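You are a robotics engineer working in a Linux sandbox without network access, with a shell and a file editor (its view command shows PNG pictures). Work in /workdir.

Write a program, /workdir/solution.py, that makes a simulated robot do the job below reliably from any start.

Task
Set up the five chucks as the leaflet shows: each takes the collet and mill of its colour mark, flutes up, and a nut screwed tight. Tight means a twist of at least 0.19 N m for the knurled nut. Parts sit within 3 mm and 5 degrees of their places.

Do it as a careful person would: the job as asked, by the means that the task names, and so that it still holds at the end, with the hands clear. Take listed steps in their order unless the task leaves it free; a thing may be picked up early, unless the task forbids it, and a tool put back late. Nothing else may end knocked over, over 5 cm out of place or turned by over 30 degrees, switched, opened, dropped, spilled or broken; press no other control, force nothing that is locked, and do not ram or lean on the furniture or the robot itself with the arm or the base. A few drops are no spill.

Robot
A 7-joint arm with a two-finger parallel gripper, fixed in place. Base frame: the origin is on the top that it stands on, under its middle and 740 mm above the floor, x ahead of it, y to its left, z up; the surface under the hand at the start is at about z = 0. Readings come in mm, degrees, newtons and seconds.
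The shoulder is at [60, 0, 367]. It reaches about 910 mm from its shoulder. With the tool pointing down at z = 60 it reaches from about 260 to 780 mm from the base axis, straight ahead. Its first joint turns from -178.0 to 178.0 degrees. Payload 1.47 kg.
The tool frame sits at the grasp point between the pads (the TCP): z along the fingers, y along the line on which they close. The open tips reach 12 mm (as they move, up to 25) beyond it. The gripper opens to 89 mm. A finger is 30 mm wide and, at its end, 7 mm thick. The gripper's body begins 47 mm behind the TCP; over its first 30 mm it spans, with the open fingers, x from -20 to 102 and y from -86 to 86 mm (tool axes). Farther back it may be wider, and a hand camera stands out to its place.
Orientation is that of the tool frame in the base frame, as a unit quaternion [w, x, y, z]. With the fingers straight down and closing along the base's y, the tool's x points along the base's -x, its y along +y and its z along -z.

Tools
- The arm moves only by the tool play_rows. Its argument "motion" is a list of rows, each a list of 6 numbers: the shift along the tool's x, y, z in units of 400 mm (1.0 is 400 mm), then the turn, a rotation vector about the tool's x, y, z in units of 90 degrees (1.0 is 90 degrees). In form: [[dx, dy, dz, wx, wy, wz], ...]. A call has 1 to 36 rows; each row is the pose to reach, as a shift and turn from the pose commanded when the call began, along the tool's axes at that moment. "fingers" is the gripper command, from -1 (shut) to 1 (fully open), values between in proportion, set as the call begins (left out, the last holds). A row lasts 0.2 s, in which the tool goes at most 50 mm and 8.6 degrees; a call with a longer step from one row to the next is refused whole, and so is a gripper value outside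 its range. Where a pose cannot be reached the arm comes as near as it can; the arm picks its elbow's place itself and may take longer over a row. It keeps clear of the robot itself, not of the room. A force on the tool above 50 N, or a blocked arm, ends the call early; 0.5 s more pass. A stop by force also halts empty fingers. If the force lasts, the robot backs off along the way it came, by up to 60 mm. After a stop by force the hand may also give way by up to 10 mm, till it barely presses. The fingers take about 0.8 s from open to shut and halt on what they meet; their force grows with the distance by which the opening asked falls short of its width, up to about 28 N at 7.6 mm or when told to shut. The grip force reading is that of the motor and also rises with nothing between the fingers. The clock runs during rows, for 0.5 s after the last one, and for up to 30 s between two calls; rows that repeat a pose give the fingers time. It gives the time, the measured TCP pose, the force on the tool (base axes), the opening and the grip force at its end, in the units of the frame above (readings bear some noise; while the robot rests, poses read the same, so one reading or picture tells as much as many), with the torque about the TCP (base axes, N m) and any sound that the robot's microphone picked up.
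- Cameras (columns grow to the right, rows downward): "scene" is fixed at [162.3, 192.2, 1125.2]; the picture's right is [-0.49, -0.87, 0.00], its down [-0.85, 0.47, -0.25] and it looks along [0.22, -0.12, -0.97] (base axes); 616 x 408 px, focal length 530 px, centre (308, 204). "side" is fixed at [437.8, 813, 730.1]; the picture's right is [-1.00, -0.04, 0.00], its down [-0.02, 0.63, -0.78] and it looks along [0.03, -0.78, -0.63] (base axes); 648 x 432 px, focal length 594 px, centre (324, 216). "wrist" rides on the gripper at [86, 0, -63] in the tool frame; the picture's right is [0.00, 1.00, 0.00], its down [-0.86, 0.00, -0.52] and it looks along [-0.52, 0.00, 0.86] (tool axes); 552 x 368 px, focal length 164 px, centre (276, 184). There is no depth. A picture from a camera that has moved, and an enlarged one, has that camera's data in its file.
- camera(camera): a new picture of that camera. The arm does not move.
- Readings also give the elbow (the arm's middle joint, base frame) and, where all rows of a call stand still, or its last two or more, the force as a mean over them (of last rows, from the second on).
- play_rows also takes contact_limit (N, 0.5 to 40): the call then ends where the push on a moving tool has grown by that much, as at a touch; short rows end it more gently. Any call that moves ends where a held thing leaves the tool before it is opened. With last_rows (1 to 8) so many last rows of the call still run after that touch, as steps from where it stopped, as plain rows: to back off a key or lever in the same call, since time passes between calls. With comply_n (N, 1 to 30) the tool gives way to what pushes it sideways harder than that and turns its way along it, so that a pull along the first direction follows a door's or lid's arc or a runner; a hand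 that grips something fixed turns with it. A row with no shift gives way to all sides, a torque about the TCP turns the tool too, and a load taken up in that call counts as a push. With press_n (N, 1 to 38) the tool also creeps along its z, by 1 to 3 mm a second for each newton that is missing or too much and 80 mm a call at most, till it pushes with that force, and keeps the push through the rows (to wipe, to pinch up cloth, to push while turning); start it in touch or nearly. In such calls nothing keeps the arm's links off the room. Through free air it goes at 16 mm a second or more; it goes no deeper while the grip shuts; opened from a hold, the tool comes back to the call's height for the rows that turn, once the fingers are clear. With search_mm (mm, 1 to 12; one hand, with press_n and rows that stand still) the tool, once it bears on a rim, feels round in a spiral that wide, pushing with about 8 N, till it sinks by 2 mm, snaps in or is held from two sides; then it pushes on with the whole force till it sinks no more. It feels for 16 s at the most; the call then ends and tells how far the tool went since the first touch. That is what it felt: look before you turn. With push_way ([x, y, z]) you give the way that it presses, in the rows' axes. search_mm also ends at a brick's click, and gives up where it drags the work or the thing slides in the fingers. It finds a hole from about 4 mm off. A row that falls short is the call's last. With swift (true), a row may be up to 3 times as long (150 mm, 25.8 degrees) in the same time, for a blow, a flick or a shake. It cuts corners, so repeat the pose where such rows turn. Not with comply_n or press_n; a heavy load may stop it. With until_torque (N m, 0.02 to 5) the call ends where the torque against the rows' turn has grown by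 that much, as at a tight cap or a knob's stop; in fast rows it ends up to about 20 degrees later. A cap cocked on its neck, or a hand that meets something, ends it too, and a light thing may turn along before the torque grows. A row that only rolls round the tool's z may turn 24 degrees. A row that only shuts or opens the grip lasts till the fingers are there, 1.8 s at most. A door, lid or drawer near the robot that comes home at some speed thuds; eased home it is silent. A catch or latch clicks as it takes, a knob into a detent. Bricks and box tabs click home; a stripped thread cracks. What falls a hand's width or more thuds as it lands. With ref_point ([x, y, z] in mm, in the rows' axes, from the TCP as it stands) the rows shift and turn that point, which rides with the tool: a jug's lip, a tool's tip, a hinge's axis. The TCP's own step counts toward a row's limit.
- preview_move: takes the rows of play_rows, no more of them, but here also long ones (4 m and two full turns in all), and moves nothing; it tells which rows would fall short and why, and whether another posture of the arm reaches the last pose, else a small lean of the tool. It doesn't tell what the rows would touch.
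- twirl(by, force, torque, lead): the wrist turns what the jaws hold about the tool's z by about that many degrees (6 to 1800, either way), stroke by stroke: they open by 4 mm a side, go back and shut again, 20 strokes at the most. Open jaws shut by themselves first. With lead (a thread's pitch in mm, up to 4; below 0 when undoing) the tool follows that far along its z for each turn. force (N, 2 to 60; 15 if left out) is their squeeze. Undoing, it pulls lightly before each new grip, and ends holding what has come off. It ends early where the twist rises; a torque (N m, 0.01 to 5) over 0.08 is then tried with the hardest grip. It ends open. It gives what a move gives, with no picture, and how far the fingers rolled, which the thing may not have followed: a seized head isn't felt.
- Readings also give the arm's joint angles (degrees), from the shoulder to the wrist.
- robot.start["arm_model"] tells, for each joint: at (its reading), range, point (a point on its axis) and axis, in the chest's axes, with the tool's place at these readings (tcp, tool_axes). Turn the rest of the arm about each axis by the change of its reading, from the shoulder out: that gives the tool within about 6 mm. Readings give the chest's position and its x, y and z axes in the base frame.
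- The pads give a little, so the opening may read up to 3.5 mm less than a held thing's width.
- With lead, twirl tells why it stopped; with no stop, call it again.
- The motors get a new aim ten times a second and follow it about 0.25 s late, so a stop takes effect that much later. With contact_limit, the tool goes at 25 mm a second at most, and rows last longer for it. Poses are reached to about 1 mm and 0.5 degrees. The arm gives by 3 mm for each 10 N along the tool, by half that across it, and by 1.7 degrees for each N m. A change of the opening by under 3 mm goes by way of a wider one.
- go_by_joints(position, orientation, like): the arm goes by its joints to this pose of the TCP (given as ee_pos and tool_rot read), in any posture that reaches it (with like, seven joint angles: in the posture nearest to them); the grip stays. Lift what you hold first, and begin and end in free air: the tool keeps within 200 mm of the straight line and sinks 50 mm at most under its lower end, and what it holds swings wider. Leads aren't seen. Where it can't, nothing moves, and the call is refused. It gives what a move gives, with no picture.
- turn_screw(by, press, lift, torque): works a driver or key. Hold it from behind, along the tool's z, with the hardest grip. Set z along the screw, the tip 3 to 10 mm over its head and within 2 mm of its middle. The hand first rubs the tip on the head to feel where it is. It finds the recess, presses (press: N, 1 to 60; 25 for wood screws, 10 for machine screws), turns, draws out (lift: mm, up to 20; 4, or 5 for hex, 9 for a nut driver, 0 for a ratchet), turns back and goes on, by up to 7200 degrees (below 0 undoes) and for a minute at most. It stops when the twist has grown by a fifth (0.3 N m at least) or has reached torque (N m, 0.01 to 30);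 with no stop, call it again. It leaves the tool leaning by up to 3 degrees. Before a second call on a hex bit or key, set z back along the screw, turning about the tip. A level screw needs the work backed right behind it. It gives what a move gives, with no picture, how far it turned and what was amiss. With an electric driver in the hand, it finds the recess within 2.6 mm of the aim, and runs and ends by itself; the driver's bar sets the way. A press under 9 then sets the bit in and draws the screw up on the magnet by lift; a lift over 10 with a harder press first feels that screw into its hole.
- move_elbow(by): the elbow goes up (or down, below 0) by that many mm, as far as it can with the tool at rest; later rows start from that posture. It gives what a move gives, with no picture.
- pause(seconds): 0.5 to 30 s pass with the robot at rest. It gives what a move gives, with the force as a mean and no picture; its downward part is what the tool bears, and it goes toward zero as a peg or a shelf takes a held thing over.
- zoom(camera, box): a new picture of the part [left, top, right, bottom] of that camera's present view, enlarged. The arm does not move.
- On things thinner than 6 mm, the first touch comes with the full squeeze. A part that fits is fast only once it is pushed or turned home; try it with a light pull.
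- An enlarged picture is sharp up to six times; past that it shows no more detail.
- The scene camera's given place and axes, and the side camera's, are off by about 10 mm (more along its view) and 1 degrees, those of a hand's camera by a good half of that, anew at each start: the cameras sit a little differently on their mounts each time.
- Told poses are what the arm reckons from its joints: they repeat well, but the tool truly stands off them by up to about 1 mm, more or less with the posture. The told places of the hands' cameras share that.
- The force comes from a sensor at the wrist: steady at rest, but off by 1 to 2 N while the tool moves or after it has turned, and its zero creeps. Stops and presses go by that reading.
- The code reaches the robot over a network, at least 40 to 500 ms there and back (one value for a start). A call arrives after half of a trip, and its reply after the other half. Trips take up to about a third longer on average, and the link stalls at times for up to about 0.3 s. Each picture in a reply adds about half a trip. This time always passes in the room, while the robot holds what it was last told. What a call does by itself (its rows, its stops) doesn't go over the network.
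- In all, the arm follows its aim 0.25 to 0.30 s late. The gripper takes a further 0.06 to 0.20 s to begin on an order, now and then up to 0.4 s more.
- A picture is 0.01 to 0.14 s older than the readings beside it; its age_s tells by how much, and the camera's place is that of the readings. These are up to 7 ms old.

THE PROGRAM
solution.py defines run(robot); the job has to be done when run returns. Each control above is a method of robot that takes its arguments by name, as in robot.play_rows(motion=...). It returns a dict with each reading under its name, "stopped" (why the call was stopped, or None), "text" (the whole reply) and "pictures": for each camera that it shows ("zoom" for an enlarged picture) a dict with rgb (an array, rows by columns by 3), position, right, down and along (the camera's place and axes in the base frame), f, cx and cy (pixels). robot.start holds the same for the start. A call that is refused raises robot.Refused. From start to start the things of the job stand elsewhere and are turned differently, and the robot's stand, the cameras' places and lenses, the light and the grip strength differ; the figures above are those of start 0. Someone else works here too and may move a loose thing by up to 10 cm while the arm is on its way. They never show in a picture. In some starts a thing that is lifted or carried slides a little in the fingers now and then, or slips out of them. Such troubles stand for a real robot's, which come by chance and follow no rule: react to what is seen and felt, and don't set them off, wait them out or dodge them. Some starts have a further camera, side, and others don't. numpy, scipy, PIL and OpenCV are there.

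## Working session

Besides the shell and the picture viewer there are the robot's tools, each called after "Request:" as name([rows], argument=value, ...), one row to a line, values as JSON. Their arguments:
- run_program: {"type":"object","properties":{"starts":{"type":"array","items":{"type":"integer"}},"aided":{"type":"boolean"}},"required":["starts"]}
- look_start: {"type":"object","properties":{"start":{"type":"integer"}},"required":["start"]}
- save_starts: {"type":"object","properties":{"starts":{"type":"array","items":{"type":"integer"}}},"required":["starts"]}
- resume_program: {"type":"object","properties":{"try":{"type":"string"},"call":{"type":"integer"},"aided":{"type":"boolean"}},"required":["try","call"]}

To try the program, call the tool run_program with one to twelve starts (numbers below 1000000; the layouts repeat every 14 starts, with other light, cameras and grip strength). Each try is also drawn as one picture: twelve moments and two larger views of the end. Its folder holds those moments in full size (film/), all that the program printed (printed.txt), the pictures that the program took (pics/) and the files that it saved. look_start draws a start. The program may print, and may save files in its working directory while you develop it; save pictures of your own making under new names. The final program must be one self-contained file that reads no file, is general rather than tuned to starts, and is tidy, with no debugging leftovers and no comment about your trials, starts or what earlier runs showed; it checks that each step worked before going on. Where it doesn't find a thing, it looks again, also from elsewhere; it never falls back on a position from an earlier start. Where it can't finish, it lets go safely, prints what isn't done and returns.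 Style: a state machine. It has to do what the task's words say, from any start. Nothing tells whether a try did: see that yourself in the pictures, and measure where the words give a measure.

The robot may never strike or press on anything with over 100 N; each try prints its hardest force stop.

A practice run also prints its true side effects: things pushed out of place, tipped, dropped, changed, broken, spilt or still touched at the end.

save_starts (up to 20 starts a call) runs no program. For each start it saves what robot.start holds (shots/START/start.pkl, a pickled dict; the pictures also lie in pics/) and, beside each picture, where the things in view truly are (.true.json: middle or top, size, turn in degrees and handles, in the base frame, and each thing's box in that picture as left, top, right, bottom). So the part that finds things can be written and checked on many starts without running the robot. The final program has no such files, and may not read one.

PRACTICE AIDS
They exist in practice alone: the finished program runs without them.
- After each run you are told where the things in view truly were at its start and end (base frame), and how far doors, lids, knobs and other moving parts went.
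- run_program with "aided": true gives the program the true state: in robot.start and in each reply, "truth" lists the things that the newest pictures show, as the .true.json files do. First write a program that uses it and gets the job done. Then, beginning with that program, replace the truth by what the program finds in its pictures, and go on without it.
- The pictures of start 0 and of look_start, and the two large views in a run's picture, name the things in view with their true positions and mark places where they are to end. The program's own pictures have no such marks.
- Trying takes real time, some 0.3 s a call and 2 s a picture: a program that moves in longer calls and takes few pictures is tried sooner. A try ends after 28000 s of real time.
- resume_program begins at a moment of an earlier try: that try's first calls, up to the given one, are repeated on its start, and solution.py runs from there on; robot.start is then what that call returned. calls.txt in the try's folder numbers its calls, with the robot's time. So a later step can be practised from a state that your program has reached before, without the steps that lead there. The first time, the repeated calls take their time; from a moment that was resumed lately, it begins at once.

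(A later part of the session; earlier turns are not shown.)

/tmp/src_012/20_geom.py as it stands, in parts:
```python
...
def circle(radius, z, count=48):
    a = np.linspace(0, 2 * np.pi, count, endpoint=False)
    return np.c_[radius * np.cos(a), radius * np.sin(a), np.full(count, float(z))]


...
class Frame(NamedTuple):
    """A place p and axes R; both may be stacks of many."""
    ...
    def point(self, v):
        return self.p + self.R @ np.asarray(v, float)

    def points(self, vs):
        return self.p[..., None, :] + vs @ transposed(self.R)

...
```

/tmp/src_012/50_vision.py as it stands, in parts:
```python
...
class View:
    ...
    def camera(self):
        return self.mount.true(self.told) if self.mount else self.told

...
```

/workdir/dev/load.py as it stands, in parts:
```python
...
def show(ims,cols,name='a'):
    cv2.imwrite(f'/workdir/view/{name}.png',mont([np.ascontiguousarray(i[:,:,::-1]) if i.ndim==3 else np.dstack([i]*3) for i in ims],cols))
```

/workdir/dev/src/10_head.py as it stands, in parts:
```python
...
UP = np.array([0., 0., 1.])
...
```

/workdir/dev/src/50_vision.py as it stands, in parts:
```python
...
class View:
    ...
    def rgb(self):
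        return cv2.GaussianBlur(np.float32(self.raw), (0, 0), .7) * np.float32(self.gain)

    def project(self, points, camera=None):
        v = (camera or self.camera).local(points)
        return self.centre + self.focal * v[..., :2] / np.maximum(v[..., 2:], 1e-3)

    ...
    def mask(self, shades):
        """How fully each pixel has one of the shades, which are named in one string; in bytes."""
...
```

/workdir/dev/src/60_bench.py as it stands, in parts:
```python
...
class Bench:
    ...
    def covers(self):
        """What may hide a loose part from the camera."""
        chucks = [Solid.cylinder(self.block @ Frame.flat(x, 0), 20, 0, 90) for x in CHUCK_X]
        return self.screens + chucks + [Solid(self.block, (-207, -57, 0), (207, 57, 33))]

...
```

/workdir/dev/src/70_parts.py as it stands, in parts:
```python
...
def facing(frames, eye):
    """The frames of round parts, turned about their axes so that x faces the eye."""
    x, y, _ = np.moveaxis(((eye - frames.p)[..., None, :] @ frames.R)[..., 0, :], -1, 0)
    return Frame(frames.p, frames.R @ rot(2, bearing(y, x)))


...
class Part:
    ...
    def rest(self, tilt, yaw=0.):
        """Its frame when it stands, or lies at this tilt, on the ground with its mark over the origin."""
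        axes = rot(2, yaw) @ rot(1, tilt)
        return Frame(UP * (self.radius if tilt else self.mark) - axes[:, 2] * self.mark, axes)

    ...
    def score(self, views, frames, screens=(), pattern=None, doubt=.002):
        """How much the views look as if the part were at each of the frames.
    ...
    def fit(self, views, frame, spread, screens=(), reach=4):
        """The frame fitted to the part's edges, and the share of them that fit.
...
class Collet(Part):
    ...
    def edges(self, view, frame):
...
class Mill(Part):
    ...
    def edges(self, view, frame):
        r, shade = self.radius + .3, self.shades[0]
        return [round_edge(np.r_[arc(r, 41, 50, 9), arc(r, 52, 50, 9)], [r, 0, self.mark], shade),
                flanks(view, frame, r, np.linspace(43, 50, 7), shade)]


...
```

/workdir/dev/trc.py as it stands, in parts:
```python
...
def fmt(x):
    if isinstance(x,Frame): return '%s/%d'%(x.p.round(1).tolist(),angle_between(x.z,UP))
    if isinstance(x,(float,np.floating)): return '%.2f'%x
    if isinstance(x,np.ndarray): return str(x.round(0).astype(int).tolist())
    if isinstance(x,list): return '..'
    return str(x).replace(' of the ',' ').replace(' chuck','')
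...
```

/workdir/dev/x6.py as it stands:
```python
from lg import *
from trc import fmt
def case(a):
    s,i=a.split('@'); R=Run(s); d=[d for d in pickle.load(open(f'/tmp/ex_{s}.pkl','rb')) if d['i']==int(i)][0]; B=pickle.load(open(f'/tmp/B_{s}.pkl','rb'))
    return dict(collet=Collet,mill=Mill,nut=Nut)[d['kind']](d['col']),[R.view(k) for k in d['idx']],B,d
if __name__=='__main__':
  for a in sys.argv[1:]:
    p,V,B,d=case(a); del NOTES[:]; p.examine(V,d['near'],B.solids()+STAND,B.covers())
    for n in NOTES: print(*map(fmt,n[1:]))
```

```bash
cd /workdir/dev; python - <<'E'
from x6 import *
ims=[]
for a in ('014_131@147','014_131@193'):
    p,V,B,d=case(a); m=np.array([448.3,143,114.4]); best=None
    for yaw in range(0,360,60):
        f=p.rest(30,yaw); f=Frame(m-f.z*34,f.R); t0=time.time()
        for _ in range(2): f,sh=p.fit(V,f,(3,3,3,15,15),B.covers(),3)
        print(yaw,fmt(f),round(sh,2),round(p.score(V,f),2),(f.point(UP*20)-d['t']['centre']).round(1),round(time.time()-t0,2))
        if best is None or sh>best[1]: best=f,sh
    for v in V:
        ff=facing(best[0],v.camera.p); im=cv2.resize(v.rgb.clip(0,255).astype(np.uint8),None,fx=2,fy=2); im[...,2]=cv2.resize(v.mask(p.shades[0]),None,fx=2,fy=2)
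        for e in p.edges(v,ff):
            for u in v.project(ff.points(e.points)): cv2.circle(im,tuple(np.int32(u*2+1)),2,(255,0,0),-1)
        u=(2*v.project(m)).astype(int); im=np.pad(im,((300,300),(300,300),(0,0))); ims.append(im[u[1]+120:u[1]+480,u[0]+120:u[0]+480])
show(ims,3)
E
```

```text
0 [457.6, 139.2, 79.5]/15 0.3 0.84 [-4.  -2.1 -1.3] 0.45
60 [467.9, 147.7, 84.0]/35 0.88 0.83 [-0.4  0.8  0.3] 0.34
120 [467.9, 147.7, 84.0]/35 0.88 0.83 [-0.4  0.8  0.2] 0.31
180 [467.9, 147.7, 84.0]/35 0.89 0.83 [-0.4  0.8  0.2] 0.29
240 [467.9, 147.7, 84.0]/35 0.89 0.83 [-0.4  0.8  0.2] 0.29
300 [466.3, 147.3, 83.3]/32 0.72 0.8 [-1.   0.6  0.2] 0.36
0 [449.3, 140.5, 79.7]/4 0.23 0.77 [-8.  -2.  -0.4] 0.41
60 [463.8, 140.5, 82.3]/26 0.36 0.78 [-2.1 -2.1  0.1] 0.38
120 [467.8, 147.5, 84.1]/35 0.75 0.79 [-0.4  0.6  0.4] 0.41
180 [467.8, 147.6, 84.1]/35 0.75 0.79 [-0.4  0.7  0.4] 0.34
240 [467.8, 147.6, 84.1]/35 0.75 0.79 [-0.4  0.6  0.4] 0.34
300 [456.0, 152.0, 81.2]/20 0.32 0.76 [-5.1  2.5 -0. ] 0.36
```

View /workdir/view/a.png

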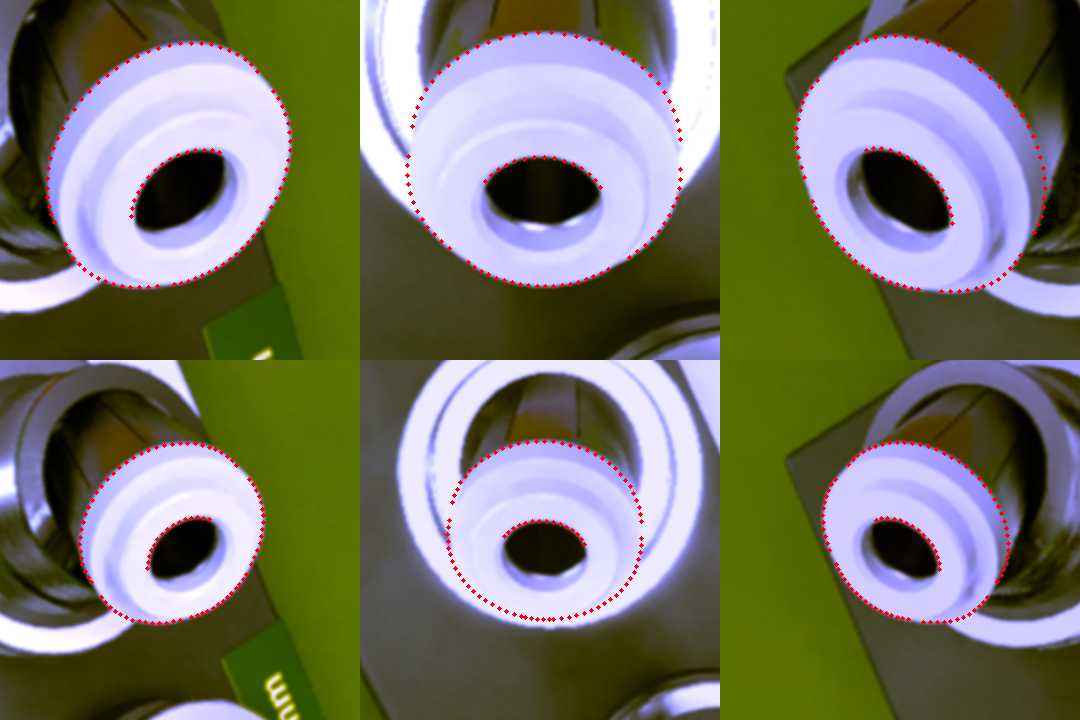

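```bash
cd /workdir/dev && wc -l src/* && cat src/70_parts.py
```

```text
    30 src/10_head.py
     5 src/11_dev.py
   122 src/20_geom.py
   170 src/30_arm_model.py
   179 src/40_motion.py
   306 src/50_vision.py
   247 src/60_bench.py
   400 src/70_parts.py
   255 src/80_plan.py
   525 src/90_job.py
  2239 total
# ------------------------------------------------------------------- parts

ASKEW, LYING = 5., 50.


def facing(frames, eye):
    """The frames of round parts, turned about their axes so that x faces the eye."""
    x, y, _ = np.moveaxis(((eye - frames.p)[..., None, :] @ frames.R)[..., 0, :], -1, 0)
    return Frame(frames.p, frames.R @ rot(2, bearing(y, x)))


def arc(radius, z, half_angle, count):
    return rot(2, np.linspace(-half_angle, half_angle, count)) @ [radius, 0, z]


def round_edge(points, inside, shade):
    return Edge(points, unit(np.cross(UP, points)), np.broadcast_to(inside, points.shape), shade)


def outline(view, frame, rings, shade):
    """The outline, in a view, of a stack of rings given as radius and height."""
    points = np.concatenate([circle(radius, z, 72) for radius, z in rings])
    pixels = np.clip(view.project(frame.points(points)), -1e4, 1e4).astype(np.float32)
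    return round_edge(points[cv2.convexHull(pixels, returnPoints=False)[:, 0]], points.mean(0), shade)


def flanks(view, frame, radius, heights, shade):
    """The two sides of a cylinder whose frame faces the view."""
    reach = np.degrees(np.arccos(min(1, radius / max(frame.local(view.camera.p)[0], 1))))
    points = np.concatenate([arc(radius, z, reach, 2) for z in heights])
    return Edge(points, np.broadcast_to(UP, points.shape), points * UP, shade)


def drum(radius, bottom, top, scale):
    """The outline of a short cylinder seen from above its +x side, scaled about its middle."""
    ring = circle(radius, 0, 16)
    ring[:, 2] = -np.sign(ring[:, 0].round()) * (top - bottom) / 2
    return scale * ring + UP * (top + bottom) / 2


class Part:
    """A round part. Its frame is at its foot, with z up its axis."""
    kind = ""
    radius = height = 0.
    flat = 90.  # its tilt when it lies on its side
    wobble = 2.  # how far off a guess at its tilt may be
    sure = .75  # how well a close look must fit to leave no doubt
    mark = 0.   # how far above its foot lies the middle of what the camera goes by
    tips = 0.   # how far above its foot the fingertips hold it
    shifts = (0, 3.5)  # by how much higher they may hold it
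    lift = 0.   # the rise that frees it from a hole or a peg
    seat = 0.   # the height of its foot when it is set into a chuck
    entry = 0.  # the height at which its foot first comes near what is on the chuck

    def __init__(self, colour):
        self.colour = colour
        self.shades = [shade_of(colour)]
        self.frame = None
        self.last = None  # where its mark was when it was lost
        self.done = False
        self.failures = self.parkings = 0
        self.turned = 0.

    def __str__(self):
        return f"{self.kind} of the {self.colour} chuck"

    def rims(self, frame, margin=0.):
        """Points that enclose the part at this frame."""
        return frame.points(np.concatenate([circle(self.radius + margin, z, 8) for z in (-margin, self.height + margin)]))

    def solid(self):
        return Solid.cylinder(self.frame, self.radius, 0, self.height)

    def spheres(self, frame):
        """Spheres that stand in for the part at this frame."""
        return np.c_[frame.points(self.shape[:, :3]), self.shape[:, 3]]

    def on_chuck(self):
        return self.frame.p[2] > 55 and self.tilt() < LYING

    def tilt(self):
        return angle_between(self.frame.z, UP) if self.frame else 0.

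    def lose(self):
        if self.frame:
            self.frame, self.last = None, self.frame.point(UP * self.mark)

    def grip(self, lean=0., higher=0.):
        """The tool's frame in the part's; a positive lean raises the camera's side.

        On a part that has fallen over, the fingers' lowest corners stay just over the ground.
        """
        axes, tip, tilt = rot(1, -lean) @ rot(0, 180), tip_reach(2 * self.radius), self.tilt()
        if tilt < LYING:
            height, on_pad = self.tips + higher - lean ** 2 / 800, [-np.clip(lean / 4, -7, 7), 0, tip]
        else:
            height = self.tips + higher + 5.5
            slope, tilt = np.radians([lean - np.sign(lean) * tilt, tilt])
            ground = self.radius * np.sin(tilt) + (self.height - height) * abs(np.cos(tilt))
            within = min(6, (ground - .7) / (np.cos(slope) + abs(np.sin(slope))))
            on_pad = [(within - 15) * np.sign(slope.round(1)), 0, tip - within]
        return Frame(UP * height - axes @ on_pad, axes)

    def rest(self, tilt, yaw=0.):
        """Its frame when it stands, or lies at this tilt, on the ground with its mark over the origin."""
        axes = rot(2, yaw) @ rot(1, tilt)
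        return Frame(UP * (self.radius if tilt else self.mark) - axes[:, 2] * self.mark, axes)

    def rests(self):
        return [self.rest(0)] + [self.rest(self.flat, yaw) for yaw in range(0, 360, 15)]

    def score(self, views, frames, screens=(), pattern=None, doubt=.002):
        """How much the views look as if the part were at each of the frames.

        A pattern is the points that have the part's shade, and those round them that do not.
        doubt is the weight of a view that shows nothing, which is counted in as well.
        """
        total, seen = 0., doubt
        for view in views:
            turned, mark = facing(frames, view.camera.p), frames.point(UP * self.mark)
            toward = view.camera.p - mark
            size = self.mark_size(angle_between(toward, frames.z)) * view.focal / length(toward)
            weight = view.sees(mark, screens) * np.minimum(size / 12, 1) ** 2
            pixels = [view.project(turned.points(points)) for points in pattern or self.pattern]
            within, around = (np.array([sample(view.mask(shade), at).mean(-1) for shade in self.shades]) for at in pixels)
            total = total + weight * ((within - around) / (.7 * within + .3)).max(0)
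            seen = seen + weight
        return total / seen

    def mark_size(self, slant):
        """How large what the camera goes by looks from this far off the axis."""
        return 2 * self.radius

    def spot(self, views, frames, reach, pitch, screens=(), doubt=.002):
        """The best fit among the frames, shifted level by up to reach; with its score."""
        steps = np.arange(-reach, reach + .1, pitch)
        shifts = grid(steps, steps, [0])
        tried = Frame(np.concatenate([frame.p + shifts for frame in frames]),
                      np.repeat([frame.R for frame in frames], len(shifts), 0))
        scores = self.score(views, tried, screens, doubt=doubt)
        return tried.pick(scores.argmax()), scores.max()

    def refit(self, views, frame):
        yaw = 2 if angle_between(frame.z, UP) > ASKEW else .01
        return self.fit(views, frame, (3, 3, .01, yaw, .01))

    def locate(self, views, frame, reach):
        """Where the part rests, within reach of frame."""
        spotted, score = self.spot(views, [frame], reach, 1)
        (frame, share), (moved, moved_share) = self.refit(views, frame), self.refit(views, spotted)
        if moved_share > share + .1:
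            frame, share = moved, moved_share
        note("locate", self.kind, self.colour, frame, score, share)
        if min(score, share) < .35 and share < .6:
            raise Trouble(f"the {self} is not where it was")
        return frame

    def locate_held(self, views, frame):
        """Where the part is in the fingers, in which it may have slid."""
        shifts = np.arange(-20, 10)
        scores = self.score(views, Frame(frame.p + np.outer(shifts, UP), np.tile(frame.R, (len(shifts), 1, 1))))
        slid = min(shifts[scores > scores.max() - .2], key=abs)
        fitted, share = self.fit(views, frame.moved(UP * slid), (1, 1, .01, .01, .01))
        if length(fitted.p - frame.p) > 2.5:
            fitted, share = self.fit(views, fitted, (4, 4, 4, 5, 5))
        note("held", self.kind, self.colour, frame, fitted, slid, scores.max(), share)
        return fitted if share > .4 else frame

    def seated(self, views, seat):
        """Whether the views show the part at its seat on the chuck."""
        fitted, share = self.refit(views, seat)
        note("seated", self.colour, self.score(views, fitted), share, fitted.p - seat.p)
        return share > .42 and length(fitted.p - seat.p) < 3.5

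    def contrast(self, views, frames, screens):
        """How clearly the views show the two smooth sides of the part's body at each of the frames."""
        radii, heights = self.body.T
        lines = np.array([[np.c_[0 * radii, side * (radii + out), heights] for side in (-1, 1)] for out in (-1.5, .7, 2.5)])
        total, seen = 0., .1
        for view in views:
            points = facing(frames, view.camera.p).points(lines.reshape(-1, 3))
            tones = tones_of(sample(view.rgb, view.project(points))).reshape(points.shape[:-2] + lines.shape)
            inside, outside, beyond = np.moveaxis(tones, -4, 0)
            step = length(inside - outside)[..., 1:]
            noise = length(np.diff(inside, axis=-2)) + length(outside - beyond)[..., 1:] / 2
            weight = view.sees(points.mean(-2), screens)
            total = total + weight * ((step - noise) / (step + noise + .15)).mean((-1, -2))
            seen = seen + weight
        return total / seen

    def likeness(self, views, frames, screens):
        return self.score(views, frames, screens) + self.contrast(views, frames, screens)

    def guess(self, views, marks, tilts, screens):
        """The likeliest frame with a tilt in this range, by a random search that begins at the marks."""
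        chance = np.random.default_rng(0)
        poses = np.c_[marks, chance.uniform((0, tilts[0]), (360, tilts[1]), (len(marks), 2))]
        for spread in .7 ** np.arange(8):
            axes = rot(2, poses[:, 3]) @ rot(1, np.clip(poses[:, 4], *tilts))
            frames = Frame(poses[:, :3] - self.mark * axes[..., 2], axes)
            best = np.argsort(-self.likeness(views, frames, screens))[:60]
            poses = chance.normal(np.repeat(poses[best], 15, 0), spread * np.array([2, 2, 2, 12, 12]))
            poses[::5, 3:] = 180 + poses[::5, 3:] * [1, -1]
        return frames.pick(best[0])

    def examine(self, views, near, solids, screens):
        """How the part rests near a point, going by close views, and how sure that is."""
        places = near + grid(*[np.arange(-54, 55, 3)] * 3)
        odds = (votes(views, self.shades[:1], places, screens)[0] + .1) ** 4 * np.exp(-(length(places - near) / 30) ** 2)
        odds = odds * (distance_to(solids, places) > 2) + 1e-12
        chance = np.random.default_rng(0)
        marks = chance.normal(chance.choice(places, 8000, p=odds / odds.sum()), self.radius / 3)
        fits = []
        for tilts, turns, doubt in (((0, 0), (.01, .01), 0), ((self.flat, self.flat), (1, .01), 0),
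                                    ((180, 180), (.01, .01), .1), ((ASKEW, 180), (self.wobble,) * 2, .2)):
            frame = self.guess(views, marks, tilts, screens)
            for _ in range(2):
                frame, share = self.fit(views, frame, (3, 3, 3, *turns), screens, 3)
            doubt += .4 * (gap(frame, self.shape, solids[:2 if abs(frame.z[2]) > .6 else 12]) < -6)
            fits.append((frame, share + self.likeness(views, frame, screens) / 3 - doubt))
            note("guess", frame, self.score(views, frame, screens), share, self.contrast(views, frame, screens))
        note("examine", self.kind, self.colour, *max(fits, key=itemgetter(1)), 0, near, len(views))
        return max(fits, key=itemgetter(1))

    def fit(self, views, frame, spread, screens=(), reach=4):
        """The frame fitted to the part's edges, and the share of them that fit.

        spread is how far it may be off along the base's axes and in its two tilts.
        """
        middle = frame @ Frame(UP * self.mark)
        views = [view for view in views if self.mark_size(angle_between(view.camera.p - middle.p, frame.z)) > 3] or views

        def placed(values):
            return middle.moved(values[:3]) @ Frame(np.zeros(3), turn([*values[3:], 0])) @ Frame(-UP * self.mark)

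        def sightings(values):
            frames = [facing(placed(values), view.camera.p) for view in views]
            return [(view, view.camera, f, partial(self.edges, view, f)) for view, f in zip(views, frames)]

        values, share = align(np.zeros(5), np.array(spread), sightings, np.linspace(reach, 1, 4), screens)
        return placed(values), share


class Collet(Part):
    kind = "collet"
    radius, height, flat, wobble = 16., 40., 81.5, 15.
    mark, tips, lift, seat, entry = 34., 27., 20., 62., 92.
    shape = beads(UP * 10, UP * 29, 12, 15)
    pattern = drum(16, 30, 37, .8), drum(16, 30, 37, 1.25)
    body = np.linspace((10.8, 2), (14.5, 27), 10)

    def edges(self, view, frame):
        shade, slant = self.shades[0], angle_between(view.camera.p - frame.point(UP * self.height), frame.z)
        if slant < 55:
            bore = arc(Mill.SIZES[self.colour][0] / 2 + .5, 39.5, 60, 15)
            return [outline(view, frame, ((16, 30), (16, 35), (12, 40)), shade), round_edge(bore, bore * [2, 2, 1], shade)]
        ends = np.r_[arc(16, 30, 70, 15), arc(12 * np.sign(slant - 90), 40, 65, 11)]
        return [round_edge(ends, ends * [1, 1, 0] + UP * self.mark, shade), flanks(view, frame, 16, (31.5, 32.5, 33.5), shade)]


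class Mill(Part):
    kind = "mill"
    sure = .92
    mark, tips, lift, seat, entry = 46.5, 54., 32., 62., 102.
    SIZES = {"red": (12, 83), "yellow": (8, 72), "green": (16, 92), "blue": (10, 76), "white": (14, 86)}

    def __init__(self, colour):
        super().__init__(colour)
        diameter, self.height = self.SIZES[colour]
        self.radius = diameter / 2
        self.shape = np.c_[grid([0], [0], np.linspace(4, self.height - 4, 9)), np.full(9, self.radius)]
        self.shifts = (0, 3.5, self.height - 64, -16, -34, -50)
        self.body = np.linspace((self.radius, 2), (self.radius, 38), 13)

    @cached_property
    def pattern(self):
        r = self.radius
        beyond = np.r_[grid([r], [0], (28, 35, 58, 65)), grid([0], (-r - 4, r + 4), (44, 49))]
        return np.r_[arc(r, 44, 45, 3), arc(r, 49, 45, 3)], beyond

    def seated(self, views, seat):
        """The band merges with the collet, but seen steeply the flutes stand out against it."""
        views = [view for view in views if angle_between(view.camera.p - seat.point(UP * self.mark), UP) < 34]
        pattern = [np.concatenate([arc(self.radius, z, 40, 5) for z in zs]) for zs in ((44, 47, 50), (56, 58, 60))]
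        score = self.score(views, seat, pattern=pattern)
        note("seated", self.colour, score)
        return score > .3

    def mark_size(self, slant):
        return np.minimum(2 * self.radius, 11 * np.sin(np.radians(slant)))

    def edges(self, view, frame):
        r, shade = self.radius + .3, self.shades[0]
        return [round_edge(np.r_[arc(r, 41, 50, 9), arc(r, 52, 50, 9)], [r, 0, self.mark], shade),
                flanks(view, frame, r, np.linspace(43, 50, 7), shade)]


class Nut(Part):
    kind = "nut"
    radius, height = 27., 22.
    mark, tips, lift, seat, entry = 11., 11., 12., 85., 154.
    shape = np.c_[circle(16, 11, 10), np.full(10, 11)]
    pattern = drum(27, 0, 20, .87), drum(27, 0, 20, 1.17)
    body = np.linspace((27, 2), (27, 17), 4)

    def __init__(self, colour):
        super().__init__(colour)
        self.shades = [DARK, DARK + " pale"]  # its top may mirror a lamp

    def rests(self):
        return [self.rest(0)]

    def refit(self, views, frame):
        """A nut may rest askew, with one side on a peg or an edge."""
        level = super().refit(views, frame)
        tilted = self.fit(views, level[0], (3, 3, 3, 5, 5))
        return tilted if angle_between(tilted[0].z, UP) > ASKEW and tilted[1] > level[1] else level

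    def edges(self, view, frame):
        bore, face = (13.2, 22) if frame.local(view.camera.p)[2] > self.mark else (22.3, 0)
        return [outline(view, frame, ((27, 0), (27, 19), (24, 22)), "darker"),
                round_edge(circle(bore, face, 32), UP * face, "any")]


def changes(views, former_views, bench, known):
    """Points at which the bench looks other than it did, apart from the known places; the clearest first."""
    sheets = np.stack([spots(bench.top, 4, z) for z in (10, 35, 60, 85, 110)])
    shown, seen = np.zeros(sheets.shape[:-1]), .7
    for view, former in product(views, former_views):
        if length(view.camera.p - former.camera.p) + length(view.centre - former.centre) < 6:
            change = view.change(former)
            for points in known:
                view.blot(change, points)
            in_sight = view.sees(sheets, bench.screens)
            shown, seen = shown + in_sight * sample(change, view.project(sheets)), seen + in_sight
    strength = np.stack([cv2.GaussianBlur(sheet, (0, 0), 2.5) for sheet in shown / seen])
    strength[distance_to(block_solids(bench.block), sheets) < 0] = 0
    found = []
    while strength.max() > .04 and len(found) < 4:
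        found.append(sheets.reshape(-1, 3)[strength.argmax()])
        note("change", found[-1], strength.max())
        strength[length((sheets - found[-1])[..., :2]) < 50] = 0
    return found


def peaks(image, sheet, size, count):
    """The points of a sheet at which an image has its strongest patches of about this size."""
    response = cv2.GaussianBlur(image, (0, 0), size) - cv2.GaussianBlur(image, (0, 0), 2 * size)
    top = (response >= cv2.dilate(response, np.ones((9, 9)))) & (response > .02)
    return sheet[top][np.argsort(-response[top])[:count]]


class Finder:
    """Looks for loose parts in the views of a survey."""

    def __init__(self, views, bench):
        self.views, self.bench = views, bench
        self.screens = bench.covers()
        self.seeds, self.found = {}, {}

    def leads(self, part):
        """Scores and frames at which the part may be, the likeliest first."""
        looks = part.kind, part.shades[0]
        if looks not in self.found:
            self.found[looks] = self.candidates(part)
        return self.found[looks]

    def places(self, part):
        """Where the views agree that there is something of the part's shade."""
        shade = part.shades[0]
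        if shade not in self.seeds:
            self.seeds[shade] = []
            for z in (12, 35, 51):
                sheet = spots(self.bench.top, 3, z)
                image = votes(self.views, [shade], sheet, self.screens)[0]
                self.seeds[shade] += list(peaks(image, sheet, 6 if part.kind == "nut" else 2.5, 20))
        return self.seeds[shade] + [hole + UP * part.mark for hole in self.bench.holes()]

    def candidates(self, part):
        found, fixtures = [], block_solids(self.bench.block) + self.bench.leaflet[:1] + STAND
        for seed in self.places(part):
            level = self.bench.level(seed)
            views = [view for view in self.views if view.sees(seed, self.screens) > 0]
            frames = [rest.moved([*seed[:2], level]) for rest in part.rests()]
            if part.kind != "nut" and any(length(hole - seed * [1, 1, 0]) < 10 for hole in self.bench.holes()):
                frames[0] = Frame.flat(*seed[:2], z=5)
            frames = [frame for frame in frames if abs(frame.point(UP * part.mark)[2] - seed[2]) < 13]
            if frames and views:
                frame, _ = part.spot(views, frames, 6, 3, self.screens, doubt=.25)
                frame, score = part.spot(views, [frame], 4, 1, self.screens, doubt=.25)
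                score -= .2 * (angle_between(frame.z, UP) > LYING) + .15 * (level > 30)
                if score > .1 and gap(frame, part.shape, fixtures) > -4:
                    found.append((score, frame))
        distinct = []
        for score, frame in sorted(found, key=lambda entry: -entry[0]):
            if all(length(frame.point(UP * part.mark) - other.point(UP * part.mark)) > 35 for _, other in distinct):
                distinct.append((score, frame))
        return distinct
```

```bash
cd /workdir/dev && cat src/90_job.py
```

```text
# ----------------------------------------------------------------- the job

MOST_FAILURES = 9    # with one part
MOST_TROUBLES = 40   # in all
FREE_RUN = 1000.     # a nut runs down freely for nearly three turns
THREAD_LEAD = 1.5
TIGHT = .3
SURE, LIKELY = .95, .7  # of what a close look has found
BLIND = Solid(Frame.flat(0, 0), (-2e3, -2e3, -100), (2e3, 2e3, 290))


class State(Enum):
    SURVEY = auto()
    CALIBRATE = auto()
    MAP = auto()
    SEARCH = auto()
    CHOOSE = auto()
    APPROACH = auto()
    GRASP = auto()
    CARRY = auto()
    INSERT = auto()
    RESUME = auto()
    TIGHTEN = auto()
    VERIFY = auto()
    PARK = auto()
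    NUDGE = auto()
    RECOVER = auto()
    RECHECK = auto()
    RETIRE = auto()
    END = auto()


def stations(outline):
    """Postures high over the known mat, by azimuth, from which to survey it."""
    found = {}
    for azimuth, reach in product(range(-140, 75, 30), (440, 465, 490, 410, 380, 350)):
        q = plain_posture(azimuth, reach, 400, 20)
        inside = cv2.pointPolygonTest(outline, tool_at(q).p[:2].tolist(), True)
        if inside > 105 and self_gap(link_frames(q)) > 5:
            found.setdefault(azimuth, q)
    return found


def about(middle, step, count):
    """Choices that spread to both sides of the preferred one."""
    return middle + step * np.array(sorted(range(-count, count + 1), key=abs))


class Job:
    """The state machine. Each state is the method of its name and returns the next state."""

    def __init__(self, robot):
        self.arm = Arm(robot)
        self.eyes = Eyes(self.arm)
        self.overview = [View(picture) for picture in robot.start["pictures"].values()]
        self.parts = [kind(colour) for kind in (Collet, Mill, Nut) for colour in COLOURS]
        self.bench = None
        self.wide_views, self.views = [], []
        self.former_views, self.former_frames = [], {}  # of the last survey that found everything
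        self.looks = []    # the part, the place, the frame found and its sureness, for each close look
        self.searches = self.troubles = 0
        self.part = self.pick = self.place = None
        self.parking = self.block_doubted = False
        self.held = None   # the part's frame in the tool's, while it is in the hand
        self.way_out = []  # poses that lead the hand back into free air

    def run(self):
        state = State.SURVEY
        while state is not State.END:
            note("state", state.name, str(self.part))
            try:
                state = getattr(self, state.name.lower())()
            except Trouble as trouble:
                print(f"{state.name.lower()}: {trouble}")
                note("trouble", state.name, str(trouble))
                self.troubles += 1
                state = State.RECOVER if self.troubles < MOST_TROUBLES else State.RETIRE

    # -- moving and looking

    def things(self, without=None):
        parts = [part.solid() for part in self.parts if part.frame and part is not without]
        return self.bench.solids() + STAND + parts

    def obstacles(self):
        return self.things(self.part) + self.bench.walls()

    def go(self, posture):
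        hand = hand_spheres(self.arm.opening, self.part.spheres(self.held) if self.held else None)
        if self.bench:
            self.arm.travel(posture, Space(self.things(), self.bench.walls() + self.bench.headroom(), hand))
        else:
            self.arm.travel(posture, Space([BLIND], [], hand))

    def look_at(self, points, distance, slants, headings, rolls, margin=0.):
        """A list with a view of the points, or with none; angles count from their azimuth."""
        azimuth, bench = azimuth_of(points.mean(0)), self.bench
        plan = plan_look(points, distance, slants, azimuth + headings, azimuth + rolls,
                         self.things() + bench.walls() + bench.headroom(), bench.covers() + bench.rack)
        if plan.path is None:
            return []
        try:
            self.go(plan.posture)
        except NoWay:
            return []
        return [self.eyes.on(points, margin)]

    def back_out(self):
        while self.way_out:
            tool = self.way_out.pop()
            if not self.arm.line(tool, step=20):
                self.arm.move(tool, step=20)

    def holding(self):
        return abs(self.arm.opening - 2 * self.part.radius + 1) < 4

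    def let_go(self, frame):
        self.part.frame, self.held = frame, None
        self.arm.grip(2 * self.part.radius + FINGER_ROOM - 2)

    def over(self, foot, axis=UP):
        """The tool's pose at which the held part has its foot there and points along the axis."""
        axes = swing((self.arm.aim @ self.held).z, axis) @ self.arm.aim.R
        return Frame(foot - axes @ self.held.p, axes)

    def lower(self, foot, axis=UP):
        """Lowers the held part until it touches or its foot is there; gives the foot's height."""
        arm = self.arm
        if (arm.aim @ self.held).p[2] < foot[2] + 12 or arm.line(self.over(foot + UP * 10, axis), contact_limit=4):
            arm.line(self.over(foot, axis), step=1.5, contact_limit=4)
        return (arm.tool @ self.held).p[2]

    # -- finding the parts

    def seat(self, part):
        return self.bench.chuck(part.colour, part.seat - THREAD_LEAD * min(part.turned / 360, 3))

    def at_seat(self, part):
        return part.frame is not None and part.tilt() < ASKEW and length(part.frame.p - self.seat(part).p) < 3

    def vacant(self, part, frame):
        return gap(frame, part.shape, [other.solid() for other in self.parts if other.frame]) > -4

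    def look_closely(self, part, near):
        """Looks for the part near a point from three sides, and takes a sure sighting as its place."""
        views = []
        for slants, heading in ((about(32, 7, 1), -80), (about(0, 15, 2), 0), (about(32, 7, 1), 80)):
            views += self.look_at(near + circle(12, 4, 8), 210, slants, about(heading, 25, 2), about(0, 30, 3), 50)
        frame, sureness = part.examine(views, near, self.things(), self.bench.covers()) if views else (None, 0)
        self.looks.append((part, near, frame, sureness))
        if sureness > SURE:
            self.adopt(part, frame)

    def adopt(self, part, frame):
        part.frame = frame
        if self.at_seat(part):
            part.frame, part.done = self.seat(part), part.kind != "nut"
        elif any(length(other.frame.p - frame.p) < 15 for other in self.parts
                 if other.frame and other.kind == part.kind == "nut" and other is not part):
            part.frame = None

    def seen_on_chuck(self, part):
        mark = self.seat(part).points(circle(part.radius, part.mark, 8))
        views = self.look_at(mark, 220, about(26, 5, 1), about(0, 30, 3), about(0, 30, 3), 25)
        return bool(views) and part.seated(views, self.seat(part))

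    def track_down(self, part, leads):
        """Looks closely where the part was, where the bench has changed and at the doubtful leads."""
        known = [other.rims(frame, 8) for other, former in self.former_frames.items()
                 for frame in (former, other.frame) if frame and other.frame is not former]
        places = [part.last] if part.last is not None and part is not self.part else []
        places += changes(self.views, self.former_views, self.bench, known)[:self.searches + 1]
        places += [frame.point(UP * part.mark) for score, frame in leads if score > .35 / self.searches][:self.searches + 1]
        for near in places:
            if part.frame is None and all(length(near - look[1]) > 25 for look in self.looks if look[0] is part):
                self.look_closely(part, near)
        _, _, frame, sureness = max((look for look in self.looks if look[0] is part), key=itemgetter(3), default=[0] * 4)
        if part.frame is None and sureness > LIKELY:
            self.adopt(part, frame)

    def find_parts(self, missing):
        """Takes clear sightings as they are, and tracks the other parts down."""
        finder = Finder(self.views, self.bench)
        for part in missing:
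            score, frame = next((lead for lead in finder.leads(part) if self.vacant(part, lead[1])), (0, None))
            note("lead", part.kind, part.colour, score, frame)
            if score > .55 and frame.z[2] > .99 and not part.failures:
                part.frame = frame
        for part in missing:
            if part.frame is None:
                self.track_down(part, [lead for lead in finder.leads(part) if self.vacant(part, lead[1])])

    # -- the states

    def survey(self):
        """Sweeps the wrist camera over the whole bench."""
        if self.bench is None:
            self.arm.move(self.arm.aim.moved(UP * max(0, 380 - self.arm.tool.p[2])), opening=WIDE)
        self.wide_views, self.views, visited = [], [], []
        while True:
            ahead = {azimuth: q for azimuth, q in stations(mat_outline(self.overview + self.wide_views)).items()
                     if azimuth not in visited}
            if not ahead:
                return State.MAP if self.arm.joint_errors.any() else State.CALIBRATE
            visited.append(min(ahead, key=lambda azimuth: abs(azimuth - azimuth_of(self.arm.tool.p))))
            self.go(ahead[visited[-1]])
            if self.arm.opening < WIDE - 3 and not self.held:
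                self.arm.grip(WIDE)
            self.wide_views.append(self.eyes.whole())
            self.views += [self.eyes.zoom((.5, row), .5) for row in (.27, .66)]

    def calibrate(self):
        """Finds how the wrist camera sits, by looking at the block from several sides."""
        self.bench = Bench(self.wide_views, self.views)
        block, screens, mount = self.bench.block, self.bench.screens, self.eyes.mount
        labels = block.points(grid(CHUCK_X, [-48], [LABEL_Z]))
        views = []
        for slant, heading, roll in ((0, 0, 85), (35, 90, 40), (35, 0, 0), (-20, 0, 0), (35, -90, -40), (0, 0, -85)):
            views += self.look_at(labels, 290, about(slant, 10, 1), about(heading, 25, 2), about(roll, 15, 2), 55)
        block = fit_block(self.views, block, screens, (12, 7, 4), mount)
        self.views += views
        mount.correct(views)
        fit_block(self.views, block, screens, (14, 10, 7, 4, 4, 2, 1.5), mount, least_share=.6)
        mount.correct(self.wide_views)
        self.arm.joint_errors = mount.error[6:]
        note('mount', self.eyes.mount.error)
        return State.MAP

    def map(self):
        """Works out where the fixtures are, and which of the loose parts are still where they were."""
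        seated = [part for part in self.parts if self.at_seat(part)]
        self.bench = bench = Bench(self.wide_views, self.views, self.bench)
        for rack in bench.rack[:1]:
            corners = rack.frame.points(grid((-150, 150), (-80, 80), (30, 70)))
            for heading in (-30, 30):
                self.views += self.look_at(corners, 300, (40, 30, -40), about(heading, 20, 1), about(0, 30, 1))
        note('bench', bench.block, [s.frame for s in bench.leaflet[1:2] + bench.rack + bench.tray[:1]])
        for part in self.parts:
            if part in seated:
                part.frame = self.seat(part)
            elif part.frame and part.score(self.views, part.frame, bench.covers(), doubt=.25) < .45:
                part.lose()
        self.searches, self.looks = 0, []
        return State.SEARCH

    def search(self):
        """Looks at what has been seen least, more closely each time, and finds the loose parts."""
        self.searches += 1
        tried = []
        for _ in range(5):
            places = self.bench.unseen(self.views, .3 + .4 * self.searches)
            places = places[distance_to(tried, places) > 0]
            near = length(places[:, None] - places) < 150
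            if not len(places) or near.sum(1).max() < 6:
                break
            patch = places[near[near.sum(1).argmax()]]
            tried.append(Solid.cylinder(Frame(patch.mean(0)), 160, -99, 99))
            self.views += self.look_at(np.r_[patch, patch.mean(0) + circle(120, 0, 6)], 330,
                                       about(20, 17, 2), about(0, 40, 2), about(0, 40, 2))
        missing = [part for part in self.waiting() if part.frame is None and not (self.held and part is self.part)]
        self.find_parts(missing)
        self.bench.add_rack_step([part.frame.p for part in self.parts if part.kind == "mill" and part.frame])
        note("found", [(part.kind, part.colour, part.frame) for part in self.parts])
        if all(part.frame for part in missing):
            self.former_views, self.former_frames = self.views, {part: part.frame for part in self.parts}
        elif self.searches < 3:
            return State.SEARCH
        return State.CARRY if self.held else State.CHOOSE

    def waiting(self):
        """The parts that are still to be set, leaving out the chucks that had to be given up."""
        given_up = {part.colour for part in self.parts if part.failures >= MOST_FAILURES and not part.done}
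        return [part for part in self.parts if not part.done and part.colour not in given_up]

    def choose(self):
        """Takes the parts in the leaflet's order; one that keeps giving trouble waits for the others of its kind."""
        waiting = self.waiting()
        if not waiting:
            return State.RETIRE
        due = [part for part in waiting if part.kind == waiting[0].kind]
        if not any(part.frame for part in due):
            for part in due:
                part.failures += 3
            return State.SURVEY
        self.part = min((part for part in due if part.frame),
                        key=lambda part: (part.failures // 2, -part.failures, abs(reach_of(part.frame.p) - 450)))
        return State.APPROACH

    def approach(self):
        """Plans the transfer, goes to the part and looks where it is now."""
        part, expected = self.part, self.part.frame
        if part.kind == "nut" and self.at_seat(part):
            return State.RESUME
        transfer = plan_transfer(part, self.bench, self.obstacles())
        note("plan", transfer)
        if transfer is None:
            return State.NUDGE
        self.arm.grip(transfer.opening)
        self.go(transfer.pick.posture)
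        part.lose()
        part.frame = part.locate([self.eyes.on(part.rims(expected), 25)], expected, 15)
        shift = part.frame.point(UP * part.tips) - expected.point(UP * part.tips)
        if length(shift) > 8 or angle_between(part.frame.z, expected.z) > ASKEW:
            if part.tilt() > LYING:
                part.lose()
            raise Trouble(f"the {part} rests otherwise than was thought")
        self.pick, self.parking = [tool.moved(shift) for tool in transfer.pick.path], transfer.parking
        return State.GRASP

    def grasp(self):
        """Goes down round the part, closes on it and lifts it."""
        arm, part = self.arm, self.part
        _, hover, lifted, grasp = self.pick
        rest = part.frame
        part.lose()
        arm.move(hover)
        for back, tool in ((hover, lifted), (lifted, grasp)):
            self.way_out.append(back)
            if not arm.line(tool, contact_limit=5) and length(arm.tool.p - grasp.p) > 3:
                raise Trouble(f"the hand met something on its way to the {part}")
        arm.grip(0)
        if not self.holding():
            raise Trouble(f"the fingers did not close on the {part}")
        held = arm.tool.inverse() @ rest @ Frame(UP * part.tips)
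        held = Frame(held.p * [1, 0, 1], swing(held.z, held.z * [1, 0, 1]) @ held.R)
        self.held = held @ Frame(-UP * part.tips)
        self.back_out()
        return State.PARK if self.parking else State.CARRY

    def bring(self, plan):
        """Takes the held part to where a plan to set it down begins."""
        if plan.path is None:
            raise Trouble(f"the {self.part} cannot be set down as it is held")
        if self.holding():
            self.go(plan.posture)
        if not self.holding():
            raise Trouble(f"the {self.part} has left the fingers")

    def carry(self):
        """Takes the part over its chuck, and looks whether the block still stands there."""
        part = self.part
        self.place = plan_insert(part, self.held.inverse(), self.bench.chuck(part.colour), self.obstacles())
        note("place", self.place)
        self.bring(self.place)
        in_hand = Solid.cylinder(self.arm.tool @ self.held, part.radius + 3, -5, part.height)
        self.block_doubted = not (self.block_doubted or self.bench.block_stands(self.eyes.zoom((.5, .35), .65), [in_hand]))
        return State.SURVEY if self.block_doubted else State.INSERT

    def aim_at_chuck(self):
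        """Looks how the part sits in the hand and where its chuck's axis is; gives the latter."""
        part, chuck = self.part, self.bench.chuck(self.part.colour)
        view = self.eyes.on(np.r_[part.rims(self.arm.tool @ self.held), chuck.points(circle(16, 95, 8))], 10)
        self.held = view.tool.inverse() @ part.locate_held([view], view.tool @ self.held)
        if part.kind == "mill":
            collet, share = Collet(part.colour).fit([view], chuck.moved(UP * Collet.seat), (1, 1, .01, .01, .01))
            if share > .5 and length(collet.p[:2] - chuck.p[:2]) < 3:
                chuck = collet
        note("aim", self.held, chuck)
        return chuck.p * [1, 1, 0]

    def insert(self):
        """Lowers the part onto its chuck, feeling for the way in if it lands on the rim."""
        arm, part = self.arm, self.part
        axis = self.aim_at_chuck()
        home = release_height(part, self.held.inverse())
        self.way_out = [self.over(axis + UP * (part.entry + 22))]
        arm.move(self.way_out[0])
        depth = home - 2 * (home == part.seat)
        height = self.lower(axis + UP * depth)
        note("foot", height, home)
        if height > home + 4 and self.holding():
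            arm.feel_down(4 + part.failures)
            height = self.lower(np.r_[(arm.aim @ self.held).p[:2], depth])
            note("foot", height, home)
        if height > max(home + 4, part.seat + 10) and self.holding():
            raise Trouble(f"the {part} does not go home")
        part.done = part.kind == "mill" and self.holding() and abs(height - part.seat) < 2.5
        self.let_go(self.seat(part))
        return State.TIGHTEN if part.kind == "nut" else State.VERIFY

    def resume(self):
        """Goes back to a nut that is on its chuck but not yet tight."""
        part = self.part
        self.place = plan_insert(part, part.grip(), self.bench.chuck(part.colour), self.obstacles())
        if self.place.path is None:
            raise Trouble(f"the hand cannot get at the {part}")
        self.arm.grip(2 * part.radius + FINGER_ROOM - 2)
        self.go(self.place.posture)
        return State.TIGHTEN

    def stroke(self):
        """One turn of the hand with the nut; gives how far it went and the twist at its end."""
        arm, most = self.arm, self.place.stroke
        idle, roll = arm.torque[2], 0.
        while roll < most - 3 and arm.torque[2] - idle < TIGHT:
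            free = FREE_RUN - self.part.turned - roll
            angle = min(most - roll, free if free > 10 else 120)
            went = arm.roll(angle, 23 if free > 10 else 5, THREAD_LEAD, until_torque=.2)
            roll += went
            note("stroke", self.part.turned + roll, arm.torque[2] - idle, arm.force)
            while went < angle and roll < most and arm.torque[2] - idle < TIGHT:
                arm.roll(3, 3, THREAD_LEAD)
                roll += 3
                note("creep", self.part.turned + roll, arm.torque[2] - idle, arm.force)
        return roll, arm.torque[2] - idle

    def tighten(self):
        """Screws the nut down by one stroke, and goes on until the wrist feels that it is tight."""
        arm, part = self.arm, self.part
        start = Frame(part.frame.point(part.grip().p), self.place.path[-1].R)
        self.way_out = [start.moved(UP * 70)]
        arm.move(start, contact_limit=8)
        arm.grip(0)
        if not self.holding():
            if not part.turned:
                part.lose()
            raise Trouble(f"the {part} is not on its chuck")
        roll, twist = self.stroke()
        if twist >= TIGHT and part.turned + roll < FREE_RUN / 2:
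            arm.roll(-roll - 20, 23, THREAD_LEAD)
            raise Trouble(f"the {part} binds before it is down")
        part.turned += roll
        self.let_go(self.seat(part))
        if twist >= TIGHT:
            note("tight", part.turned, twist)
            part.done, self.way_out = True, [arm.aim.moved(UP * 70)]
            return State.VERIFY
        arm.roll(-roll, 23)
        if part.turned > 2 * FREE_RUN:
            raise Trouble(f"the {part} does not get tight")
        return State.TIGHTEN

    def verify(self):
        """Draws the hand back. A part that was not felt to be home is looked at, if need be from the side."""
        part = self.part
        self.back_out()
        part.done = (part.done or part.seated([self.eyes.on(part.rims(part.frame), 15)], part.frame)
                     or self.seen_on_chuck(part))
        if not part.done:
            part.lose()
            raise Trouble(f"the {part} does not sit right")
        return State.CHOOSE

    def park(self):
        """Stands or lays the part on the mat, to be gripped anew."""
        part = self.part
        plan = plan_park(part, self.held.inverse(), self.arm.tool.p, self.bench, self.obstacles())
        self.bring(plan)
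        rest = plan.path[-1] @ self.held
        rest = rest.moved(-UP * part.rims(rest)[:, 2].min())
        self.way_out = [plan.path[1]]
        self.arm.move(plan.path[1])
        self.lower(rest.p - UP * 8, rest.z)
        self.let_go(self.arm.tool @ self.held if rest.z[2] < .9 else rest)
        self.back_out()
        part.parkings += 1
        if part.parkings > 2:
            raise Trouble(f"the {part} had to be set down again")
        return State.APPROACH if self.parking else State.CHOOSE

    def nudge(self):
        """Rolls a part that the hand cannot get round toward free space, by stroking over its top."""
        arm, part = self.arm, self.part
        plan = plan_nudge(part, self.obstacles()) if part.tilt() > ASKEW or part.failures > 2 else NO_PLAN
        note("nudge", plan)
        if plan.path:
            hover, touch, end = plan.path
            arm.grip(0)
            self.go(plan.posture)
            for _ in range(3):
                self.way_out = [hover]
                if arm.line(touch.moved(UP * 5), contact_limit=3) and arm.line(touch.moved(-UP * 3), step=1, contact_limit=2):
                    break
                arm.line(arm.aim.moved(-UP))
                arm.line(arm.aim.moved(end.p - touch.p + UP), step=15)
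                self.back_out()
        part.lose()
        raise Trouble(f"the hand cannot get round the {part}")

    def recover(self):
        """Gets the hand back into free air after a step has failed."""
        part = self.part
        if part is None:
            return State.SURVEY
        part.failures += 1
        self.arm.rest()
        if self.held and self.holding():
            self.back_out()
            return State.CARRY if part.failures % 3 and not self.parking else State.PARK
        if self.held:
            below = (self.arm.tool @ self.held).point(UP * part.mark)[:2]
            part.last = np.r_[below, self.bench.level(below) + 30]
        self.let_go(part.frame)
        self.back_out()
        return State.CHOOSE if part.frame else State.RECHECK

    def recheck(self):
        """Looks for the part where it was lost; if it is not there, the bench is surveyed anew."""
        part = self.part
        if length((part.last - self.seat(part).p)[:2]) < 30 and self.seen_on_chuck(part):
            self.adopt(part, self.seat(part))
        else:
            self.look_closely(part, part.last)
        return State.CHOOSE if part.frame else State.SURVEY

    def retire(self):
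        """Sets down what is still held, takes the hand clear and tells what is left undone."""
        try:
            if self.held:
                self.way_out = [self.arm.aim]
                self.lower((self.arm.aim @ self.held).p * [1, 1, 0] - UP * 4)
                self.let_go(None)
            self.back_out()
            self.go(plain_posture(azimuth_of(self.arm.tool.p), 440, 400, 20))
            note("end view", self.eyes.on(self.bench.block.points(grid((-220, 220), (-70, 70), (35, 150)))) and 0)
        except Trouble as trouble:
            print(f"retire: {trouble}")
        for part in self.parts:
            if not part.done:
                print(f"not done: the {part}")
        return State.END


def run(robot):
    Job(robot).run()
```

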